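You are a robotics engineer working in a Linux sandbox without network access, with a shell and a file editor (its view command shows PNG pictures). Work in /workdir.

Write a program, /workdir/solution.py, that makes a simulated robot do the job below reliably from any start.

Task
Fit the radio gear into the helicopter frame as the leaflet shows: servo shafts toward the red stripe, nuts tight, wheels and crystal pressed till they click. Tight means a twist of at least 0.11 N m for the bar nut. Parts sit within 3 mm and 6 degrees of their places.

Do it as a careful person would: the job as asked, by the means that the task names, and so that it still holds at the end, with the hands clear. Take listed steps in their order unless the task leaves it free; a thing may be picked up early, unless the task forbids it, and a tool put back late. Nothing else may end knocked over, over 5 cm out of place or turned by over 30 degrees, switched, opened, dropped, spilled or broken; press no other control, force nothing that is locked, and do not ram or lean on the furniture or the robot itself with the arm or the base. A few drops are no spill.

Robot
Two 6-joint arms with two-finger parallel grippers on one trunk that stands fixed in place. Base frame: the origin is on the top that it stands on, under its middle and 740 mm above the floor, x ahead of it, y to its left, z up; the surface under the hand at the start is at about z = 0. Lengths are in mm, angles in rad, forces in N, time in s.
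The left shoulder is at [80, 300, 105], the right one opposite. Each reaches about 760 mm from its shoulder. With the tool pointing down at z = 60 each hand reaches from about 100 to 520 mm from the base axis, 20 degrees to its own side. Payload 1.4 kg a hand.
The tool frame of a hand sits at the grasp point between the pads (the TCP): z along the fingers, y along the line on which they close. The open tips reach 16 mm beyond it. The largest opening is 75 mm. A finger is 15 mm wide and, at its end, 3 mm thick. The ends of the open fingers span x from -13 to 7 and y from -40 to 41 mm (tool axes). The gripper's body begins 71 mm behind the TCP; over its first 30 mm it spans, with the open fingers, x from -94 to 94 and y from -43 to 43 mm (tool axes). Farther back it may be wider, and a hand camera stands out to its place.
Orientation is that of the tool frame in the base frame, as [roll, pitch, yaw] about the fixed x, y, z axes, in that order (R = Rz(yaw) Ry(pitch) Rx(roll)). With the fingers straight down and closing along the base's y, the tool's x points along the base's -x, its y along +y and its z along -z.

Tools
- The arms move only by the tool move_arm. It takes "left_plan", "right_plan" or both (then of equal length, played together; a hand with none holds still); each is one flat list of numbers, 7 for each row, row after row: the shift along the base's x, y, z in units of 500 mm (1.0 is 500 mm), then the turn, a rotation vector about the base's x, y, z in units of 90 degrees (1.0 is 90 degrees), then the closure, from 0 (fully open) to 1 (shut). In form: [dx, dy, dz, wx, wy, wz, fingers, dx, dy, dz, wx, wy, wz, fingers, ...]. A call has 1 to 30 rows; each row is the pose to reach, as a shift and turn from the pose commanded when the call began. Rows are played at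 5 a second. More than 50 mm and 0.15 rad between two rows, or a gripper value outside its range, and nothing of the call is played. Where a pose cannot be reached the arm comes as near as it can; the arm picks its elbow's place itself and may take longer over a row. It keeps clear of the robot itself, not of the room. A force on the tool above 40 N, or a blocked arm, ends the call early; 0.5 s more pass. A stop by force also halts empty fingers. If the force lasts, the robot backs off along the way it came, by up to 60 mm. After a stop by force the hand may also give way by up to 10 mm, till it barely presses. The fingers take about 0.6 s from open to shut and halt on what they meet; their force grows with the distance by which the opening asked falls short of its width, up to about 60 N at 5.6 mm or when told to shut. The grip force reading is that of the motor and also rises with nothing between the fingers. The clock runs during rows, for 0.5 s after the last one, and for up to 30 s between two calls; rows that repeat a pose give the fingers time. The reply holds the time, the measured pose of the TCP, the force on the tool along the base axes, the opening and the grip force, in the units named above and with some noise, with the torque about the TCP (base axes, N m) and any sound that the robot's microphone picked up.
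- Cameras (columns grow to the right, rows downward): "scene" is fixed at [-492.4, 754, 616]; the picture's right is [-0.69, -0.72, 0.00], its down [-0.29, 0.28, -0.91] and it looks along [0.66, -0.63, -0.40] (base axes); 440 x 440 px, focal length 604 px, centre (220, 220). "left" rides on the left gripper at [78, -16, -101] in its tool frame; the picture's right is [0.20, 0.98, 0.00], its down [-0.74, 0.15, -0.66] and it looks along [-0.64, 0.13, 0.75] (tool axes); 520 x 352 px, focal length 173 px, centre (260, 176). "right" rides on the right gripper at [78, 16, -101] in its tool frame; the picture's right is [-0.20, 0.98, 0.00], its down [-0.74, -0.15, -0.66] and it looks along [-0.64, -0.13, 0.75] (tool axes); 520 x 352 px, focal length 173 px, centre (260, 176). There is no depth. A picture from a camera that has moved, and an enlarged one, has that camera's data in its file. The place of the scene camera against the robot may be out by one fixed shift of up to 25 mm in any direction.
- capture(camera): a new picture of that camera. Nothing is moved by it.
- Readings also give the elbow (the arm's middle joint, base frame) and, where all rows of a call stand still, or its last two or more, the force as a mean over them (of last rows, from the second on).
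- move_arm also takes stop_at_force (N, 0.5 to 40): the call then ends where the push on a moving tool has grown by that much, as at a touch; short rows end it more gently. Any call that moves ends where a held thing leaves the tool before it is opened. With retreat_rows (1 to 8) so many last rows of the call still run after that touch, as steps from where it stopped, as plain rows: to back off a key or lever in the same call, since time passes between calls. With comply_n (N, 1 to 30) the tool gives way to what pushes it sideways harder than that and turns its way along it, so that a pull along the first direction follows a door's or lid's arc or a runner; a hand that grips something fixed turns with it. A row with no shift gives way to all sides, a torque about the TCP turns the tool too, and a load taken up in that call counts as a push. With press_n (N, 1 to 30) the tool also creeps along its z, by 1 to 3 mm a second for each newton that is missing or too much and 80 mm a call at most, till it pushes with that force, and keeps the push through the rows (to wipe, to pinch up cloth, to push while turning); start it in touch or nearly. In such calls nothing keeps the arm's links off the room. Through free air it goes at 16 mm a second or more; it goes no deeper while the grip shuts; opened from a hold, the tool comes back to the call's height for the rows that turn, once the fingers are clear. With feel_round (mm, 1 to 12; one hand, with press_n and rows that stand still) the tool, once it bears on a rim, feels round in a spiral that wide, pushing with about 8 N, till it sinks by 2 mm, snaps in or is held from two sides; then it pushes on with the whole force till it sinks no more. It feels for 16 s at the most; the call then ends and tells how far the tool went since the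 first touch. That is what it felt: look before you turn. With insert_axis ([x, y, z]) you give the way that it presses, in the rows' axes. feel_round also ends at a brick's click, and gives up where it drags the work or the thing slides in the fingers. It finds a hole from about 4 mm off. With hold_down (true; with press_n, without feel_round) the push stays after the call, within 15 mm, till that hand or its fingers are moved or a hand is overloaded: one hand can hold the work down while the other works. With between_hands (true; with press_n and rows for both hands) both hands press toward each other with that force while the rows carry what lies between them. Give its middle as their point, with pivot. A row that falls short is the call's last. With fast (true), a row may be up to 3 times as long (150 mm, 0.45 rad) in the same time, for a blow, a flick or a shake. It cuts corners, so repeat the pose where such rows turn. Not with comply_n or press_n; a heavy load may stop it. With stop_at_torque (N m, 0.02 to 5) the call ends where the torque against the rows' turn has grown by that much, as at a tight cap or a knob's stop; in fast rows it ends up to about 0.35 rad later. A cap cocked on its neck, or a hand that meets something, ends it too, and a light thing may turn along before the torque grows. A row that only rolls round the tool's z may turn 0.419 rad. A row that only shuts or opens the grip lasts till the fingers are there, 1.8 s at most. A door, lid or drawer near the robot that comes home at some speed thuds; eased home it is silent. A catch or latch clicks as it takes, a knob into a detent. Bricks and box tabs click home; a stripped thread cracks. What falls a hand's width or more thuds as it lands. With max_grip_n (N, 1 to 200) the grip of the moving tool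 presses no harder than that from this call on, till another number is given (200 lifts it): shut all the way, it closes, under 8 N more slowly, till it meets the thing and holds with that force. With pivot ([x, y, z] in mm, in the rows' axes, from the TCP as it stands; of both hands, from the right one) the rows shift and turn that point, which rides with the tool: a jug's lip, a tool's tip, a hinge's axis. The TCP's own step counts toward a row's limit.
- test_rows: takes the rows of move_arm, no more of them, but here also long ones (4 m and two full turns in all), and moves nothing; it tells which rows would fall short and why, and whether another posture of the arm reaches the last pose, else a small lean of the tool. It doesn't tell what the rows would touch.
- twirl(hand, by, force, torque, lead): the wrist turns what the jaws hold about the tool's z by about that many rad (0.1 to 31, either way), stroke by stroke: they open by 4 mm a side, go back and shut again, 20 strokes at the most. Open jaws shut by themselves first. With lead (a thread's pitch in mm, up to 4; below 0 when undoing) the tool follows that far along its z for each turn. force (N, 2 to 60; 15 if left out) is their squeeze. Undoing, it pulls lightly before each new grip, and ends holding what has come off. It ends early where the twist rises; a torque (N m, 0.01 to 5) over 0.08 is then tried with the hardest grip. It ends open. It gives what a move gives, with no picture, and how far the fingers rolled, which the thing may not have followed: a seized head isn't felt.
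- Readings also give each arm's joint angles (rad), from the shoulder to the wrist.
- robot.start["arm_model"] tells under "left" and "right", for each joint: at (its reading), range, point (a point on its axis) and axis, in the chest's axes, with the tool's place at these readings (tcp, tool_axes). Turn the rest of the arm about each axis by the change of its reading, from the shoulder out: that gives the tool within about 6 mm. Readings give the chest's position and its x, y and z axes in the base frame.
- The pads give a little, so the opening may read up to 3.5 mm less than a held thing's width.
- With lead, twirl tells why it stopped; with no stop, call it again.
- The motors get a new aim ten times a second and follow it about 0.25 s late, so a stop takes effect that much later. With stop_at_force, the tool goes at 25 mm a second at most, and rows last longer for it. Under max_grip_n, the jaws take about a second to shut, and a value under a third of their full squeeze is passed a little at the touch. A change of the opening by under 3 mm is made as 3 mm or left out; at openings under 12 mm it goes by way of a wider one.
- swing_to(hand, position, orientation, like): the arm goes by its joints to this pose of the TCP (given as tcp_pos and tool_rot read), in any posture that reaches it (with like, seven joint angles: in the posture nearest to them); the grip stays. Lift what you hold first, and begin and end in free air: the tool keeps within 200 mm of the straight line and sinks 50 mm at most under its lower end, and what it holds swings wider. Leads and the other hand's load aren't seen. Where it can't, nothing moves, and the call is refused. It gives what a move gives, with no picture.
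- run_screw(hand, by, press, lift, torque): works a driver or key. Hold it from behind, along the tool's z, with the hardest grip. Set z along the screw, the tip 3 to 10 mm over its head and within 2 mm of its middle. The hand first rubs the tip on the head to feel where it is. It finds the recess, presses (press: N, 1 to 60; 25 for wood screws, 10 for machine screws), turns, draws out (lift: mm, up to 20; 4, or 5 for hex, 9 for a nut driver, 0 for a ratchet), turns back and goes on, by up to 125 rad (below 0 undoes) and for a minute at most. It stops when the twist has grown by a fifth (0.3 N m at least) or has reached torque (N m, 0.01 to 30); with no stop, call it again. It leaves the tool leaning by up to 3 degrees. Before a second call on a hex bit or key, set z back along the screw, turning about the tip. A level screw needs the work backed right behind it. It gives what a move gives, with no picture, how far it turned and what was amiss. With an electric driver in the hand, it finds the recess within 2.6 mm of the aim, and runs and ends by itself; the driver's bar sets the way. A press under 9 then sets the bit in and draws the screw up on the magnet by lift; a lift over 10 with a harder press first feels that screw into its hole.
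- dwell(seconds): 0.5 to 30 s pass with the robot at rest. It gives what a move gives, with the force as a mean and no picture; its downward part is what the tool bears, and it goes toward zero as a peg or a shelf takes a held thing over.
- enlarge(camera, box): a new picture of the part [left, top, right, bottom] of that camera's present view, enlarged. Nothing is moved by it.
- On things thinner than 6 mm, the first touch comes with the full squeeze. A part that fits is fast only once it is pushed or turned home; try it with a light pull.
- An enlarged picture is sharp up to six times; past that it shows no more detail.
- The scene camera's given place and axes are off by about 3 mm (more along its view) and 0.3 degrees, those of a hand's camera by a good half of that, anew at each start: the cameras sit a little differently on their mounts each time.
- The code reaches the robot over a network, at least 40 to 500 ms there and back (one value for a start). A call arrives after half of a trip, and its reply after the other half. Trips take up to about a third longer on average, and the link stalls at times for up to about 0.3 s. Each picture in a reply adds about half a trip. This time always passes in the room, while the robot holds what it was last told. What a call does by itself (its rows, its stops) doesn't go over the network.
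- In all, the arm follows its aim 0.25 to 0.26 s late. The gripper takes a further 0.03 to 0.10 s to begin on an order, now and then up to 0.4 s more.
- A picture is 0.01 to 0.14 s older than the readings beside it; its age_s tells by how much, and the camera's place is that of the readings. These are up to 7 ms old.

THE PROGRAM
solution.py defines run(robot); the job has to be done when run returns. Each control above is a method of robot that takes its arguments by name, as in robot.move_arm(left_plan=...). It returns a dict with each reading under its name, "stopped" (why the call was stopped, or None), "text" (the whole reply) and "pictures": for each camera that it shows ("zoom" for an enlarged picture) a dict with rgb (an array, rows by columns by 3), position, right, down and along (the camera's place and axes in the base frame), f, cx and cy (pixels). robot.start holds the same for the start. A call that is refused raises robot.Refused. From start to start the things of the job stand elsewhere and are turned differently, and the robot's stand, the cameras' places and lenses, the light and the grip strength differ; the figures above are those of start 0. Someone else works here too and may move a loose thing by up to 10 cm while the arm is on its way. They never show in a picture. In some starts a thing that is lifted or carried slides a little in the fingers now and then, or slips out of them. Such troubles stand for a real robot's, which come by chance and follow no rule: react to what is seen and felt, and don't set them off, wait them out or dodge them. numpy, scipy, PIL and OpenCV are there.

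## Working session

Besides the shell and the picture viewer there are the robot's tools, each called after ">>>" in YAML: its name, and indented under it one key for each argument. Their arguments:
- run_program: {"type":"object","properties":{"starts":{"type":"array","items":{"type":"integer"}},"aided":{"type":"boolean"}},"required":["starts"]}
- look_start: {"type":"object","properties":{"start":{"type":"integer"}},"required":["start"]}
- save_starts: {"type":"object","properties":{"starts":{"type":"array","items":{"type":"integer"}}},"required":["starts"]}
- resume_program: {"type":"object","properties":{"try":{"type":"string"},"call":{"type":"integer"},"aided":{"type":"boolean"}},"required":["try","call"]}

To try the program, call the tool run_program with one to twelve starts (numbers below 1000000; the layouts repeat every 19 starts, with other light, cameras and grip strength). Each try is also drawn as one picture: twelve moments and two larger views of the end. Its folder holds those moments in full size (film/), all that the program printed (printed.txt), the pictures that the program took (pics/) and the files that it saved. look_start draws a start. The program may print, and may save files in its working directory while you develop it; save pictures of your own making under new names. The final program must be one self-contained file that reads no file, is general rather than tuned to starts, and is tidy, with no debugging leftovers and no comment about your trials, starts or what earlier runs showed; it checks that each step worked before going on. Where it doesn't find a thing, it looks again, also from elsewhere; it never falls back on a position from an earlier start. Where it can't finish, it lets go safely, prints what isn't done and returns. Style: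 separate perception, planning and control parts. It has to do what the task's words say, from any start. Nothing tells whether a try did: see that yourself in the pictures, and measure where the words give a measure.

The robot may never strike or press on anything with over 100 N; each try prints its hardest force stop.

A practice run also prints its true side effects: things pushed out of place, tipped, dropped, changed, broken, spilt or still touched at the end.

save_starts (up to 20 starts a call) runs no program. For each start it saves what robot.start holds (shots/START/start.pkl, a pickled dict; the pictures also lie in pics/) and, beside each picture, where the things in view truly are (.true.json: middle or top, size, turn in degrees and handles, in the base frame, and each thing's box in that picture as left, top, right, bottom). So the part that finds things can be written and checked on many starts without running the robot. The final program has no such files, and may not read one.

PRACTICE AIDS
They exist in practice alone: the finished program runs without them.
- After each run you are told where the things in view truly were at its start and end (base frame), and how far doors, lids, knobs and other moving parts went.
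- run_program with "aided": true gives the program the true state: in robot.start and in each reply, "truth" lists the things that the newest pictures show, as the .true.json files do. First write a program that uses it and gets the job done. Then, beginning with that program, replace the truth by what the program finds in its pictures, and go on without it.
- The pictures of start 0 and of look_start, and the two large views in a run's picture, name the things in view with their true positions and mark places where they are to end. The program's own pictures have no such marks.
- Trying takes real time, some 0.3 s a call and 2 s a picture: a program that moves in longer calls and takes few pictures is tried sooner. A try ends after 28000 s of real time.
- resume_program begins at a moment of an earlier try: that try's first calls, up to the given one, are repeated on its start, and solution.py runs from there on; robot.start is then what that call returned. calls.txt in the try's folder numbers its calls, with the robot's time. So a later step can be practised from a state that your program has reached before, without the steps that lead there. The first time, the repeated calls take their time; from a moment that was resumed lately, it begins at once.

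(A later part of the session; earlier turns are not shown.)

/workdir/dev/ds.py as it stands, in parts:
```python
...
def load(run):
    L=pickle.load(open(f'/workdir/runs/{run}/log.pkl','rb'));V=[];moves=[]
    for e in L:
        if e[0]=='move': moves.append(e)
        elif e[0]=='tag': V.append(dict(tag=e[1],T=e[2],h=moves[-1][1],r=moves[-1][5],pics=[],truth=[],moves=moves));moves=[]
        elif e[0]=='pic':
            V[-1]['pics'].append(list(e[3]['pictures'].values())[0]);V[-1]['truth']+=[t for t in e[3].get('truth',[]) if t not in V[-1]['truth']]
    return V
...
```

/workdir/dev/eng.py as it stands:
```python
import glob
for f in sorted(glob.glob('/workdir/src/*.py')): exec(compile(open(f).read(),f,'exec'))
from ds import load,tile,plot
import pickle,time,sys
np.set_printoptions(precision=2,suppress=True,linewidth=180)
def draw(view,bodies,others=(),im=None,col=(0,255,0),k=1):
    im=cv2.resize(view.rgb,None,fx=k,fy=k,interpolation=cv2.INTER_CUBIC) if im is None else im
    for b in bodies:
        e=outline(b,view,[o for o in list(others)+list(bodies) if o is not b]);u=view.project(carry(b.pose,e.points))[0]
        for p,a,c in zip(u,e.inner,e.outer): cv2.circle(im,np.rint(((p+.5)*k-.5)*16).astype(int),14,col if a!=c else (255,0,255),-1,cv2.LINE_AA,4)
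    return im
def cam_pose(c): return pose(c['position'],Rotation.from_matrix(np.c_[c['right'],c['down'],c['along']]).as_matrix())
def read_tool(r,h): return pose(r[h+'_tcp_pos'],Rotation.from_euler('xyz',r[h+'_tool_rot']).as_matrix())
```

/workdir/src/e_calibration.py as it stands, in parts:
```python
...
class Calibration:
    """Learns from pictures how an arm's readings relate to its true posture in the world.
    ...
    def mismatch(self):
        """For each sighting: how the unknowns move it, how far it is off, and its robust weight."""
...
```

```bash
cd /workdir/dev && cat > i5.py <<'E'
from eng import *
O=pickle.load(open('cal7.pkl','rb'))
def get(s,h):
    c=Calibration(h,None);vars(c).update(O[s][0][h]);return c
for h in HANDS:
    M=np.array([get(s,h).mismatch()[1] for s in (2,5,7,9,12,15)])*[1,1,1,1e3,1e3,1e3];c=get(2,h)
    for k,(q,t,seen,w) in enumerate(c.sightings): print(h[0],q,t[2],M[:,k].mean(0).round(1),M[:,k].std(0).round(1),(np.sqrt(np.diag(np.linalg.inv(w)))*[1,1,1,1e3,1e3,1e3]).round(1))
E
python3 i5.py
```

```text
r [ 0.87  0.24  1.18  1.39  0.21 -1.86] [ 0.18 -6.93 -5.76 -0.48  0.32 -0.19] [ 0.3  0.5 -0.3  3.  -0.5 -1.3] [0.5 0.5 0.3 1.3 2.9 1.1] [0.4 0.5 0.7 4.  7.1 2.7]
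r [ 1.03  0.46  0.91  1.24  0.26 -1.73] [  0.98 -10.11  -3.39  -1.22   0.4    0.16] [ 0.4  0.  -0.4  0.  -1.1 -0.2] [0.1 0.4 0.2 1.5 2.8 1. ] [0.4 0.4 0.6 4.8 7.  2.6]
r [ 0.95  0.47  0.99  1.2   0.25 -0.02] [ -0.66 -10.4   -1.78  -1.08   0.1    0.08] [-0.2 -0.1 -0.5 -1.4 -3.2  2.1] [0.5 0.5 0.3 1.3 1.4 0.8] [0.5 0.4 0.5 3.  3.6 3.1]
r [ 0.53  0.4   1.15  1.24 -0.22  1.72] [  0.08 -11.86  -4.11  -0.46  -0.32   0.18] [-0.4  0.3  0.4  1.5  2.8 -0.1] [0.3 0.2 0.3 2.1 2.4 0.8] [0.4 0.4 0.5 4.  7.3 2.8]
r [ 0.95  0.1   1.53  1.26 -0.29  1.22] [ 0.56 -5.69 -7.18 -0.36 -0.34 -0.06] [ -3.2  -2.    4.3 -12.1  -8.1  -3.6] [0.8 0.6 0.8 3.4 2.8 1.7] [1.7 0.8 1.9 8.5 6.5 6.5]
r [ 0.6   0.18  1.44  1.19 -0.21  1.53] [-0.16 -5.89 -7.58 -0.62 -0.05  0.13] [-0.2  0.1  0.4 -0.2 -2.2  1. ] [0.3 0.3 0.4 1.7 1.7 1.1] [0.5 0.4 0.5 3.7 5.6 3.2]
l [-0.87  0.23  1.18  1.39 -0.2   1.86] [-0.58 -6.81 -5.66 -0.5  -0.39  0.19] [ 0.   0.   0.1  1.4 -1.8 -0.1] [0.2 0.3 0.2 1.5 3.9 0.7] [ 0.4  0.4  0.4  4.3 10.   2.9]
l [-0.33  0.11  1.32  1.4   0.15 -1.67] [ 0.45 -7.85 -3.98 -0.69  0.3  -0.21] [ 0.5 -0.4 -0.   4.4 -3.6  0.3] [0.2 0.2 0.5 1.4 1.4 0.5] [0.4 0.4 0.6 5.8 7.1 3. ]
l [-0.52  0.38  0.98  1.36  0.02  0.01] [-0.84 -7.22 -6.97 -0.76 -0.06  0.12] [-0.1 -0.1 -0.1  1.8 -3.1  0.8] [0.2 0.1 0.3 2.1 1.2 0.7] [0.4 0.4 0.5 3.4 5.6 2.9]
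l [-0.95  0.2   1.4   1.34 -0.34  1.68] [-0.8  -9.04 -4.08 -0.5  -0.49  0.18] [-0.1  0.2 -0.1  3.5 -4.6 -0.4] [0.2 0.1 0.2 0.9 2.  0.6] [0.3 0.4 0.4 3.8 6.7 2.6]
l [-0.49  0.36  1.23  1.32 -0.33  1.58] [ 0.27 -7.36 -7.92 -0.34 -0.09 -0.09] [ 0.3  0.1  0.8 -4.2 -3.1  1.2] [0.4 0.4 0.4 4.4 6.3 1.8] [ 0.6  0.5  1.9 19.2 21.1  4.9]
l [-0.79 -0.1   1.74  1.35 -0.35  1.26] [-0.01 -5.75 -4.83 -0.04 -0.44 -0.06] [-0.3  0.3 -0.3  4.  -8.4  5.7] [0.1 0.2 0.2 0.5 1.7 1.1] [0.4 0.4 0.6 4.4 6.7 3. ]
```

```bash
cd /workdir && ls -la . src dev && wc -l src/*.py
```

```text
.:
total 52
drwxr-xr-x  8 agent agent 4096 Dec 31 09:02 .
drwxr-xr-x 22 root  root  4096 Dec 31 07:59 ..
drwxr-xr-x  2 agent agent 4096 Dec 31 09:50 dev
-rw-r--r--  1 agent agent  699 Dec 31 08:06 lay.py
-rw-r--r--  1 agent agent  550 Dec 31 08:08 mont.py
drwxr-xr-x  2 agent agent 4096 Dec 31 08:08 pics
drwxr-xr-x 34 agent agent 4096 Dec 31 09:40 runs
drwxr-xr-x 21 agent agent 4096 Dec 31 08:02 shots
-rw-r--r--  1 agent agent 5496 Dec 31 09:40 solution.py
drwxr-xr-x  2 agent agent 4096 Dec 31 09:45 src
drwxr-xr-x  3 agent agent 4096 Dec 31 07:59 start0

dev:
total 103636
drwxr-xr-x 2 agent agent     4096 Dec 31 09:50 .
drwxr-xr-x 8 agent agent     4096 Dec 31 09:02 ..
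-rw-r--r-- 1 agent agent     2956 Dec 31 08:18 ba0.py
-rw-r--r-- 1 agent agent     2183 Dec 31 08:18 ba1.py
-rw-r--r-- 1 agent agent     2096 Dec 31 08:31 ba2.py
-rw-r--r-- 1 agent agent   187534 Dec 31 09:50 cal7.pkl
-rw-r--r-- 1 agent agent 52766790 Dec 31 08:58 close.pkl
-rw-r--r-- 1 agent agent     2813 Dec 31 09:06 dims.py
-rw-r--r-- 1 agent agent     1866 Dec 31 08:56 ds.py
-rw-r--r-- 1 agent agent      893 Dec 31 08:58 eng.py
-rw-r--r-- 1 agent agent 52730964 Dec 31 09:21 fing.pkl
-rw-r--r-- 1 agent agent     1221 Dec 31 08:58 g1.py
-rw-r--r-- 1 agent agent      227 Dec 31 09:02 g2.py
-rw-r--r-- 1 agent agent      834 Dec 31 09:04 g3.py
-rw-r--r-- 1 agent agent     1581 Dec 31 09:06 g4.py
-rw-r--r-- 1 agent agent      336 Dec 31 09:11 g5.py
-rw-r--r-- 1 agent agent     1503 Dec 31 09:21 g6.py
-rw-r--r-- 1 agent agent     2289 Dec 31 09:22 g7.py
-rw-r--r-- 1 agent agent     1107 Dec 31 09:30 h1.py
-rw-r--r-- 1 agent agent     1122 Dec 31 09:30 h2.py
-rw-r--r-- 1 agent agent      542 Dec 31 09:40 h3.py
-rw-r--r-- 1 agent agent      482 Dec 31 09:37 h4.py
-rw-r--r-- 1 agent agent      586 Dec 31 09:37 h5.py
-rw-r--r-- 1 agent agent     2265 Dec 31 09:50 i1.py
-rw-r--r-- 1 agent agent     1384 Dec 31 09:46 i2.py
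-rw-r--r-- 1 agent agent      912 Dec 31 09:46 i3.py
-rw-r--r-- 1 agent agent     3988 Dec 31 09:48 i4.py
-rw-r--r-- 1 agent agent      426 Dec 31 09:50 i5.py
-rw-r--r-- 1 agent agent     1214 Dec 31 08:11 k0.py
-rw-r--r-- 1 agent agent      675 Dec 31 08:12 k1.py
-rw-r--r-- 1 agent agent     1507 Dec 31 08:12 kin.py
-rw-r--r-- 1 agent agent     1259 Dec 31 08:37 look0.py
-rw-r--r-- 1 agent agent   283584 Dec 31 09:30 play.pkl
-rw-r--r-- 1 agent agent     1756 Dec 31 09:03 ref.py
-rw-r--r-- 1 agent agent      976 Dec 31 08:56 t.py
-rw-r--r-- 1 agent agent      779 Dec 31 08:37 tab.py
-rw-r--r-- 1 agent agent     2882 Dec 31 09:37 x0.py
-rw-r--r-- 1 agent agent      889 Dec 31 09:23 x1.py
-rw-r--r-- 1 agent agent     1107 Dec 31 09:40 x2.py
-rw-r--r-- 1 agent agent     1359 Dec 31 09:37 x3.py

src:
total 56
drwxr-xr-x 2 agent agent  4096 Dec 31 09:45 .
drwxr-xr-x 8 agent agent  4096 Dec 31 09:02 ..
-rw-r--r-- 1 agent agent  3078 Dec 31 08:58 a_head.py
-rw-r--r-- 1 agent agent 10277 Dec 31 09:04 b_models.py
-rw-r--r-- 1 agent agent  4700 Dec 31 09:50 c_shapes.py
-rw-r--r-- 1 agent agent 12642 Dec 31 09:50 d_fit.py
-rw-r--r-- 1 agent agent  5179 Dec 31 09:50 e_calibration.py
  101 src/a_head.py
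  218 src/b_models.py
   79 src/c_shapes.py
  261 src/d_fit.py
  103 src/e_calibration.py
  762 total
```

```bash
cd /workdir && cat src/a_head.py src/b_models.py src/c_shapes.py
```

```text
"""Fit the radio gear into the helicopter frame.

The file has five parts: models (the arm, the hand and the things), perception (finding
them in pictures), planning (grasps and paths), control (driving the soft joints) and the
job itself.  Lengths are in mm and angles in rad; a pose is a 4 x 4 matrix.
"""
import itertools
import os
from dataclasses import dataclass, field
from functools import cached_property, lru_cache

os.environ.setdefault("OPENBLAS_NUM_THREADS", "1")

import cv2
import numpy as np
from scipy.optimize import least_squares, lsq_linear
from scipy.spatial import ConvexHull
from scipy.spatial.transform import Rotation

cv2.setNumThreads(1)

# ======================================================================================
# Geometry
# ======================================================================================

DEG = np.pi / 180
X, Y, Z = np.eye(3)
HANDS = ("right", "left")


def norm(v, **options):
    return np.linalg.norm(v, axis=-1, **options)


def unit(v):
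    return v / np.maximum(norm(v, keepdims=True), 1e-9)


def turn(vector):
    """Rotation matrices of rotation vectors."""
    vector = np.asarray(vector, float)
    return Rotation.from_rotvec(vector.reshape(-1, 3)).as_matrix().reshape(vector.shape + (3,))


def turn_of(matrix):
    """Rotation vectors of rotation matrices or poses."""
    matrix = matrix[..., :3, :3]
    return Rotation.from_matrix(matrix.reshape(-1, 3, 3)).as_rotvec().reshape(matrix.shape[:-1])


def pose(position=(0, 0, 0), rotation=np.eye(3)):
    position, rotation = np.asarray(position, float), np.asarray(rotation, float)
    out = np.zeros(np.broadcast_shapes(position.shape[:-1], rotation.shape[:-2]) + (4, 4))
    out[..., :3, :3], out[..., :3, 3], out[..., 3, 3] = rotation, position, 1
    return out


def inverse(frame):
    back = np.swapaxes(frame[..., :3, :3], -1, -2)
    return pose(-(back @ frame[..., :3, 3:])[..., 0], back)


def carry(frame, points):
    """Points given in a frame (or in each of many), as seen from outside it."""
    points = np.asarray(points)
    if points.ndim == 1:
        return frame[..., :3, :3] @ points + frame[..., :3, 3]
    return points @ np.swapaxes(frame[..., :3, :3], -1, -2) + frame[..., None, :3, 3]


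def shifted(frame, by):
    return pose(frame[..., :3, 3] + by, frame[..., :3, :3])


def nudged(frame, step):
    """A pose moved by step[:3] and turned about its own origin by step[3:]."""
    return pose(frame[..., :3, 3] + step[..., :3], turn(step[..., 3:]) @ frame[..., :3, :3])


def step_between(start, end):
    """The step that nudges start onto end."""
    return np.concatenate([end[..., :3, 3] - start[..., :3, 3], turn_of(end @ inverse(start))], -1)


def angle_between(a, b):
    return np.arccos(np.clip((unit(a) * unit(b)).sum(-1), -1, 1))


def swing(a, b):
    """The smallest rotation that takes direction a to direction b."""
    return turn(unit(np.cross(a, b)) * angle_between(a, b)[..., None])


def other(hand):
    return HANDS[hand == "right"]


def side(hand):
    return 1 if hand == "left" else -1


# ======================================================================================
# Models: the arm
# ======================================================================================

LINKS = np.array([[0, 0, 0], [20, 0, 0], [0, 0, 264], [-60, 0, 245], [0, 0, 74], [0, 0, 0.]])
JOINT_AXES = np.array([Z, Y, Y, Y, X, Z])
WRIST_TO_TOOL = np.array([44, 0, 166.3])
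JOINT_LOW = np.array([-2.58, -1.535, 0.035, -1.535, -1.535, -2.059])
JOINT_HIGH = np.array([2.58, 2.059, 3.054, 1.535, 1.535, 2.059])
FULL_OPENING = 75.0
TIP = np.array([1.0, 0, 16])


def shoulder(hand):
    return np.array([60.0, 300 * side(hand), 105])


def chain(hand, joints):
    """The tool's pose and each joint's point and axis, for one or many postures."""
    joints = np.asarray(joints, float)
    place, axes = shoulder(hand), np.broadcast_to(np.eye(3), joints.shape[:-1] + (3, 3))
    turns = turn(joints[..., None] * JOINT_AXES)
    points, directions = [], []
    for j in range(6):
        place = place + axes @ LINKS[j]
        axes = axes @ turns[..., j, :, :]
        points.append(place)
        directions.append(axes @ JOINT_AXES[j])
    return pose(place + axes @ WRIST_TO_TOOL, axes), np.stack(points, -2), np.stack(directions, -2)


def tool_pose(hand, joints):
    return chain(hand, joints)[0]


def jacobian(hand, joints, point):
    """Shift of a point that rides with the tool, and the tool's turn, for each joint."""
    _, points, axes = chain(hand, joints)
    return np.vstack([np.cross(axes, point - points).T, axes.T])


def joints_for(hand, tool):
    """Joint angles for one or many tool poses; NaN beyond the arm's length."""
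    wrist = carry(tool, -WRIST_TO_TOOL) - shoulder(hand)
    swivel = np.arctan2(wrist[..., 1], wrist[..., 0])
    axes = turn(-swivel[..., None] * Z) @ tool[..., :3, :3]
    pitch = np.arctan2(axes[..., 0, 2], axes[..., 2, 2]) % (2 * np.pi)
    out = norm(wrist[..., :2]) - LINKS[1, 0] - LINKS[4, 2] * np.sin(pitch)
    up = wrist[..., 2] - LINKS[4, 2] * np.cos(pitch)
    upper, fore = norm(LINKS[2]), norm(LINKS[3])
    cosine = (out ** 2 + up ** 2 - upper ** 2 - fore ** 2) / (2 * upper * fore)
    bend = np.arccos(np.where(np.abs(cosine) < 1, cosine, np.nan))
    lift = np.arctan2(out, up) - np.arctan2(fore * np.sin(bend), upper + fore * np.cos(bend))
    elbow = bend - np.arctan2(LINKS[3, 0], LINKS[3, 2])
    return np.stack([swivel, lift, elbow, pitch - lift - elbow,
                     -np.arcsin(np.clip(axes[..., 1, 2], -1, 1)),
                     np.arctan2(axes[..., 1, 0], axes[..., 1, 1])], -1)


def weight_torque(hand, joints):
    """The torque (N m) that the arm's own weight puts on each joint."""
    tool, points, axes = chain(hand, joints)
    masses = ((points[1:3].mean(0), 1.5, 2), (points[2:4].mean(0), 1.0, 3),
              (points[4], 0.8, 4), (carry(tool, [-34, 0, -86.]), 0.8, 6))
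    torque = np.zeros(6)
    for centre, mass, count in masses:
        moments = np.cross(centre - points[:count], -9.8e-3 * mass * Z)
        torque[:count] += (axes[:count] * moments).sum(1)
    return torque


# ======================================================================================
# Models: colours and shapes
# ======================================================================================

# Each material as blobs (mean, spread) in log brightness, log red/green and log green/blue,
# taken relative to the mat.
COLOURS = {
    "mat": [((-0.1, 0, 0), (0.35, 0.025, 0.03))],
    "wood": [((-0.3, 0.32, 0.40), (0.45, 0.05, 0.08))],
    "ply": [((0.1, 0.22, 0.42), (0.35, 0.05, 0.1))],
    "black": [((-1.3, 0.07, 0.07), (0.45, 0.05, 0.06))],
    "white": [((0.3, 0.08, 0.11), (0.25, 0.03, 0.04)), ((-0.3, 0.12, 0.15), (0.3, 0.05, 0.06))],
    "silver": [((-0.1, 0.06, 0.05), (0.4, 0.04, 0.04))],
    "brass": [((-0.5, 0.25, 0.8), (0.55, 0.08, 0.2))],
    "blue": [((-0.3, -0.6, -0.55), (0.45, 0.25, 0.2))],
    "green": [((-0.7, -0.7, 0.7), (0.5, 0.3, 0.25))],
    "red": [((-0.4, 1.2, 0.1), (0.5, 0.35, 0.1))],
    "orange": [((-0.3, 0.7, 0.95), (0.45, 0.15, 0.3))],
}
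MATERIAL = {name: index for index, name in enumerate(COLOURS)}
MAT_TOP = 12.0


@dataclass
class Solid:
    """A convex piece of a shape: its corners, material and the radius of its edges."""
    corners: np.ndarray
    material: str
    rounding: float = 0.0
    radius: float = 0.0
    printed: bool = False
    traced: bool = True

    @cached_property
    def planes(self):
        planes = ConvexHull(self.corners).equations
        return planes[np.unique(planes.round(4) + 0.0, axis=0, return_index=True)[1]]

    def edges(self, spacing):
        """Rows of point, tangent, the normals of the two faces, and rounding radius."""
        rows = []
        if self.radius:
            middle = self.corners.mean(0) * [1, 1, 0]
            low, high = self.corners[:, 2].min(), self.corners[:, 2].max()
            count = max(8, int(2 * np.pi * self.radius / spacing))
            for a in np.arange(count) * 2 * np.pi / count:
                out = np.array([np.cos(a), np.sin(a), 0])
                for height, cap in ((high, Z), (low, -Z))[:1 if self.printed else 2]:
                    rim = middle + out * self.radius + height * Z
                    rows.append([*rim, *np.cross(Z, out), *cap, *out, self.rounding])
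            for height in np.arange(low + spacing / 2, high, spacing):
                for way in (Z, -Z):
                    rows.append([*(middle + height * Z), *way, 0, 0, 0, 0, 0, 0, self.radius])
            return rows
        on = np.abs(self.corners @ self.planes[:, :3].T + self.planes[:, 3]) < 1e-3
        for a, b in itertools.combinations(np.argsort(-self.planes[:, 2]), 2):
            ends = self.corners[on[:, a] & on[:, b]]
            if len(ends) != 2 or self.printed and self.planes[a, 2] < 0.9:
                continue
            length = norm(ends[1] - ends[0]) - 2 * self.rounding
            count, along = round(length / spacing), unit(ends[1] - ends[0])
            for k in range(count):
                point = ends.mean(0) + along * length * ((k + 0.5) / count - 0.5)
                rows.append([*point, *along, *self.planes[a, :3], *self.planes[b, :3], self.rounding])
        return rows


def block(xs, ys, zs, material, rounding=0.0, **options):
    """A box; a single number for xs or ys is a width about the middle."""
    xs, ys = [(-v / 2, v / 2) if np.isscalar(v) else v for v in (xs, ys)]
    return Solid(np.array(list(itertools.product(xs, ys, zs)), float), material, rounding, **options)


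def drum(x, y, diameter, zs, material, rounding=0.0, **options):
    angles = np.arange(16) * np.pi / 8
    corners = [(x + 0.505 * diameter * np.cos(a), y + 0.505 * diameter * np.sin(a), z)
               for a in angles for z in zs]
    return Solid(np.array(corners), material, rounding, diameter / 2, **options)


def label(xs, ys, z, material):
    return block(xs, ys, (z, z + 0.1), material, printed=True)


def dot(x, y, diameter, z, material):
    return drum(x, y, diameter, (z, z + 0.1), material, printed=True)


class Shape:
    """A union of convex solids, with points sampled along its edges and over its skin."""

    def __init__(self, solids, spacing=2.0):
        self.solids, self.spacing = solids, spacing
        self.planes = np.vstack([s.planes for s in solids])
        self.owner = np.repeat(np.arange(len(solids)), [len(s.planes) for s in solids])
        self.first = np.searchsorted(self.owner, np.arange(len(solids)))
        self.materials = np.array([MATERIAL[s.material] for s in solids])
        self.printed = np.array([s.printed for s in solids])
        self.centres = np.array([s.corners.mean(0) for s in solids])
        self.radii = np.array([norm(s.corners - c).max() for s, c in zip(solids, self.centres)])
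        self.corners = np.vstack([s.corners for s in solids if not s.printed])
        self.low, self.high = self.corners.min(0), self.corners.max(0)
        self.middle = (self.low + self.high) / 2
        self.radius = norm(self.corners - self.middle).max()

    @cached_property
    def edges(self):
        rows = np.array([row + [k] for k, solid in enumerate(self.solids) if solid.traced
                         for row in solid.edges(self.spacing)])
        owner, aside = rows[:, 13].astype(int), 0.05 * (rows[:, 6:9] - rows[:, 9:12])
        alike = (self.materials[:, None] == self.materials[owner]) & (np.arange(len(self.solids))[:, None] != owner)
        inside = np.minimum(self.distances(rows[:, :3] + aside), self.distances(rows[:, :3] - aside)) < 0
        return rows[~(inside & alike).any(0)]

    def distances(self, points):
        """How far each point lies outside each solid (a lower bound; negative inside)."""
        return np.maximum.reduceat(self.planes[:, :3] @ points.T + self.planes[:, 3:], self.first)

    @cached_property
    def skin(self):
        """Points spread over the outer surface, their normals (scaled by area) and materials."""
        rng = np.random.default_rng(0)
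        faces = [(s.corners[corner], plane[:3], k) for k, s in enumerate(self.solids) if not s.printed
                 for hull in [ConvexHull(s.corners)] for corner, plane in zip(hull.simplices, hull.equations)]
        corners, normals, owners = map(np.array, zip(*faces))
        areas = norm(np.cross(corners[:, 1] - corners[:, 0], corners[:, 2] - corners[:, 0])) / 2
        chosen = rng.choice(len(areas), 6000, p=areas / areas.sum())
        points = np.einsum("nk,nkj->nj", rng.dirichlet([1, 1, 1], len(chosen)), corners[chosen])
        covered = self.distances(points + 0.05 * normals[chosen]) < 0
        free = ~covered[~self.printed].any(0)
        top = np.where(covered.any(0), len(covered) - 1 - covered[::-1].argmax(0), owners[chosen])
        points, normals, top = points[free], normals[chosen][free], top[free]
        count = 600 if self.radius > 100 else 220
        keep, gaps = [], np.full(len(points), np.inf)
        for _ in range(count):
            keep.append(gaps.argmax())
            gaps = np.minimum(gaps, norm(points - points[keep[-1]]))
        return points[keep], normals[keep] * areas.sum() * free.mean() / count, self.materials[top[keep]]


@dataclass(eq=False)
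class Body:
    """A shape at a pose."""
    shape: Shape
    pose: np.ndarray


# ======================================================================================
# Models: the hand, the helicopter frame and the parts
# ======================================================================================

# Sections through a finger: z, the x of its two edges, the y of its inner face and of its back.
FINGER = np.array([[14.4, 5.8, -6.1, -0.12, 2.86], [-12.3, 5.7, -30, 0.75, 7.64], [-56, 6, -66, 3.5, 25.7]])


@lru_cache(8)
def hand_shape(opening):
    """The hand as its own camera sees it."""
    rings = [np.array([(front, inner, z), (front, back, z), (rear, inner, z), (rear, inner + 2, z)])
             + opening / 2 * Y for z, front, rear, inner, back in FINGER]
    fingers = [Solid(np.vstack(rings[k:k + 2]) * [1, way, 1], "black") for way in (1, -1) for k in (0, 1)]
    palm = block((-100, 9), max(opening + 60, 100), (-150, -52), "black", traced=False)
    return Shape(fingers + [palm], 1.5)


HAND_BODY = Shape([block((-98, 8), 88, (-92, -53), "black"), drum(-44, 0, 66, (-215, -90), "black"),
                   block((-44, 97), 56, (-128, -97), "black")])
LIMBS = [Shape([drum(0, 0, width, (-45, length + 45), "black")]) for width, length in ((100, 264), (110, 252), (80, 74))]
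ARM_FOOT = Shape([drum(0, 0, 110, (-105, 30), "black"), block(90, 210, (-105, -95), "black")])
TRUNK = Shape([drum(0, 0, 120, (0, 45), "black"), drum(-5, 0, 70, (0, 600), "black")])


def arm_bodies(hand, joints):
    points = chain(hand, joints)[1]
    return [Body(ARM_FOOT, pose(points[0]))] + [Body(limb, pose(a, swing(Z, b - a)))
                                                for limb, a, b in zip(LIMBS, points[1:], points[2:])]


# The world's axes are those of the helicopter frame: x toward the red stripe, z up from the table.
DECK, TRAY, RIM, STUD_TOP = 52.0, 26.1, 33.9, 78.0
SLOTS = [(0, y) for y in (0, -40, -80, -120)]
STUDS = [(27.5, -60), (-27.5, -60)]
POCKETS = {"receiver": (29, 64, 47.5, 33.5), "gyro": (-29, 64, 41.5, 41.5), "battery": (0, 122, 57.5, 30.5)}
MAT = ((-219, 79), (-290, 290))


def frame_shape():
    sheet = (DECK - 0.1, DECK)
    cuts = [-144.8] + [y + way * 10.5 for _, y in SLOTS[::-1] for way in (-1, 1)] + [25]
    solids = [block(124, 300, (MAT_TOP, 19), "black", traced=False),
              block(88, (-144, 24), (19, DECK - 3), "black", traced=False),
              block(115.6, (26.2, 145.9), (23, TRAY), "ply")]
    solids += [block(41, cuts[k:k + 2], sheet, "ply") for k in range(0, len(cuts), 2)]
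    solids += [drum(x, y, 5, (DECK, STUD_TOP), "silver", 1.2) for x, y in STUDS]
    for way in (-1, 1):
        solids += [block((way * 20.5, way * 44.9), (-144.8, 25), sheet, "ply"),
                   block((way * 30, way * 34), (-136, 16), (DECK, DECK + 2.5), "ply", traced=False)]
        for x, y, length, width in POCKETS.values():
            a, b, wall = length / 2, width / 2, 4
            solids += [block((x + way * a, x + way * (a + wall)), (y - b - wall, y + b + wall), (TRAY, RIM), "black"),
                       block((x - a, x + a), (y + way * b, y + way * (b + wall)), (TRAY, RIM), "black")]
    return Shape(solids + [label((37, 44), (-130, 10), DECK, "red")], 4)


FRAME = frame_shape()
GROUND = Shape([block(*MAT, (MAT_TOP - 1, MAT_TOP), "mat"), block(*MAT, (0, MAT_TOP - 1), "wood"),
                block(3000, 3000, (-10, -0.5), "wood", traced=False)])
HOLDER = Shape([block((-129, -111), (118, 142), (MAT_TOP, 20), "white", 1)])
LEAFLET = Shape([Solid(np.array([(x, y, z) for x, z in ((105, 0), (290, 0), (275, 268)) for y in (-215, 215.)]), "white")], 10)

SERVO = Shape([block(40, 20, (0, 36), "black", 1), block(54, 18, (26, 28.5), "black", 0.4),
               drum(9.8, 0, 15.5, (36, 38.5), "black"), drum(9.8, 0, 5.8, (38.5, 43), "white", 1.5),
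               label((-17.9, -1.3), 15.5, 36, "white")])
BAR = Shape([block(12, 152, (0, 7), "blue", 0.5), drum(0, 0, 16, (0, 16), "blue", 0.5),
             dot(0, 0, 6.4, 16, "black")], 2.5)
NUT = Shape([drum(0, 0, 17.7, (0, 11), "brass", 0.5), dot(0, 0, 6.4, 11, "black")], 1.2)
WHEEL = Shape([drum(0, 0, 23, (4.3, 9), "white", 0.3), drum(0, 0, 10, (0, 4.3), "white"),
               dot(0, 0, 4.5, 9, "silver")], 1.2)
RECEIVER = Shape([block(46, 32, (0, 22), "red", 1.2), label((-19.5, -8.4), 27.8, 22, "white"),
                  label(6.6, 12.6, 22, "black")]
                 + [label((11, 18.8), (y - 1.5, y + 1.5), 22, "black") for y in (np.arange(6) - 2.5) * 4.5])
GYRO = Shape([block(40, 40, (0, 34), "silver", 2), label(13.8, 29.6, 34, "black")])
BATTERY = Shape([block(56, 29, (0, 29), "green", 2), label(24.2, 22.2, 29, "white")])
CRYSTAL = Shape([block(5, 11.2, (0, 12), "silver", 0.8), block(6, 12, (12, 21), "orange", 0.6)], 1)
```

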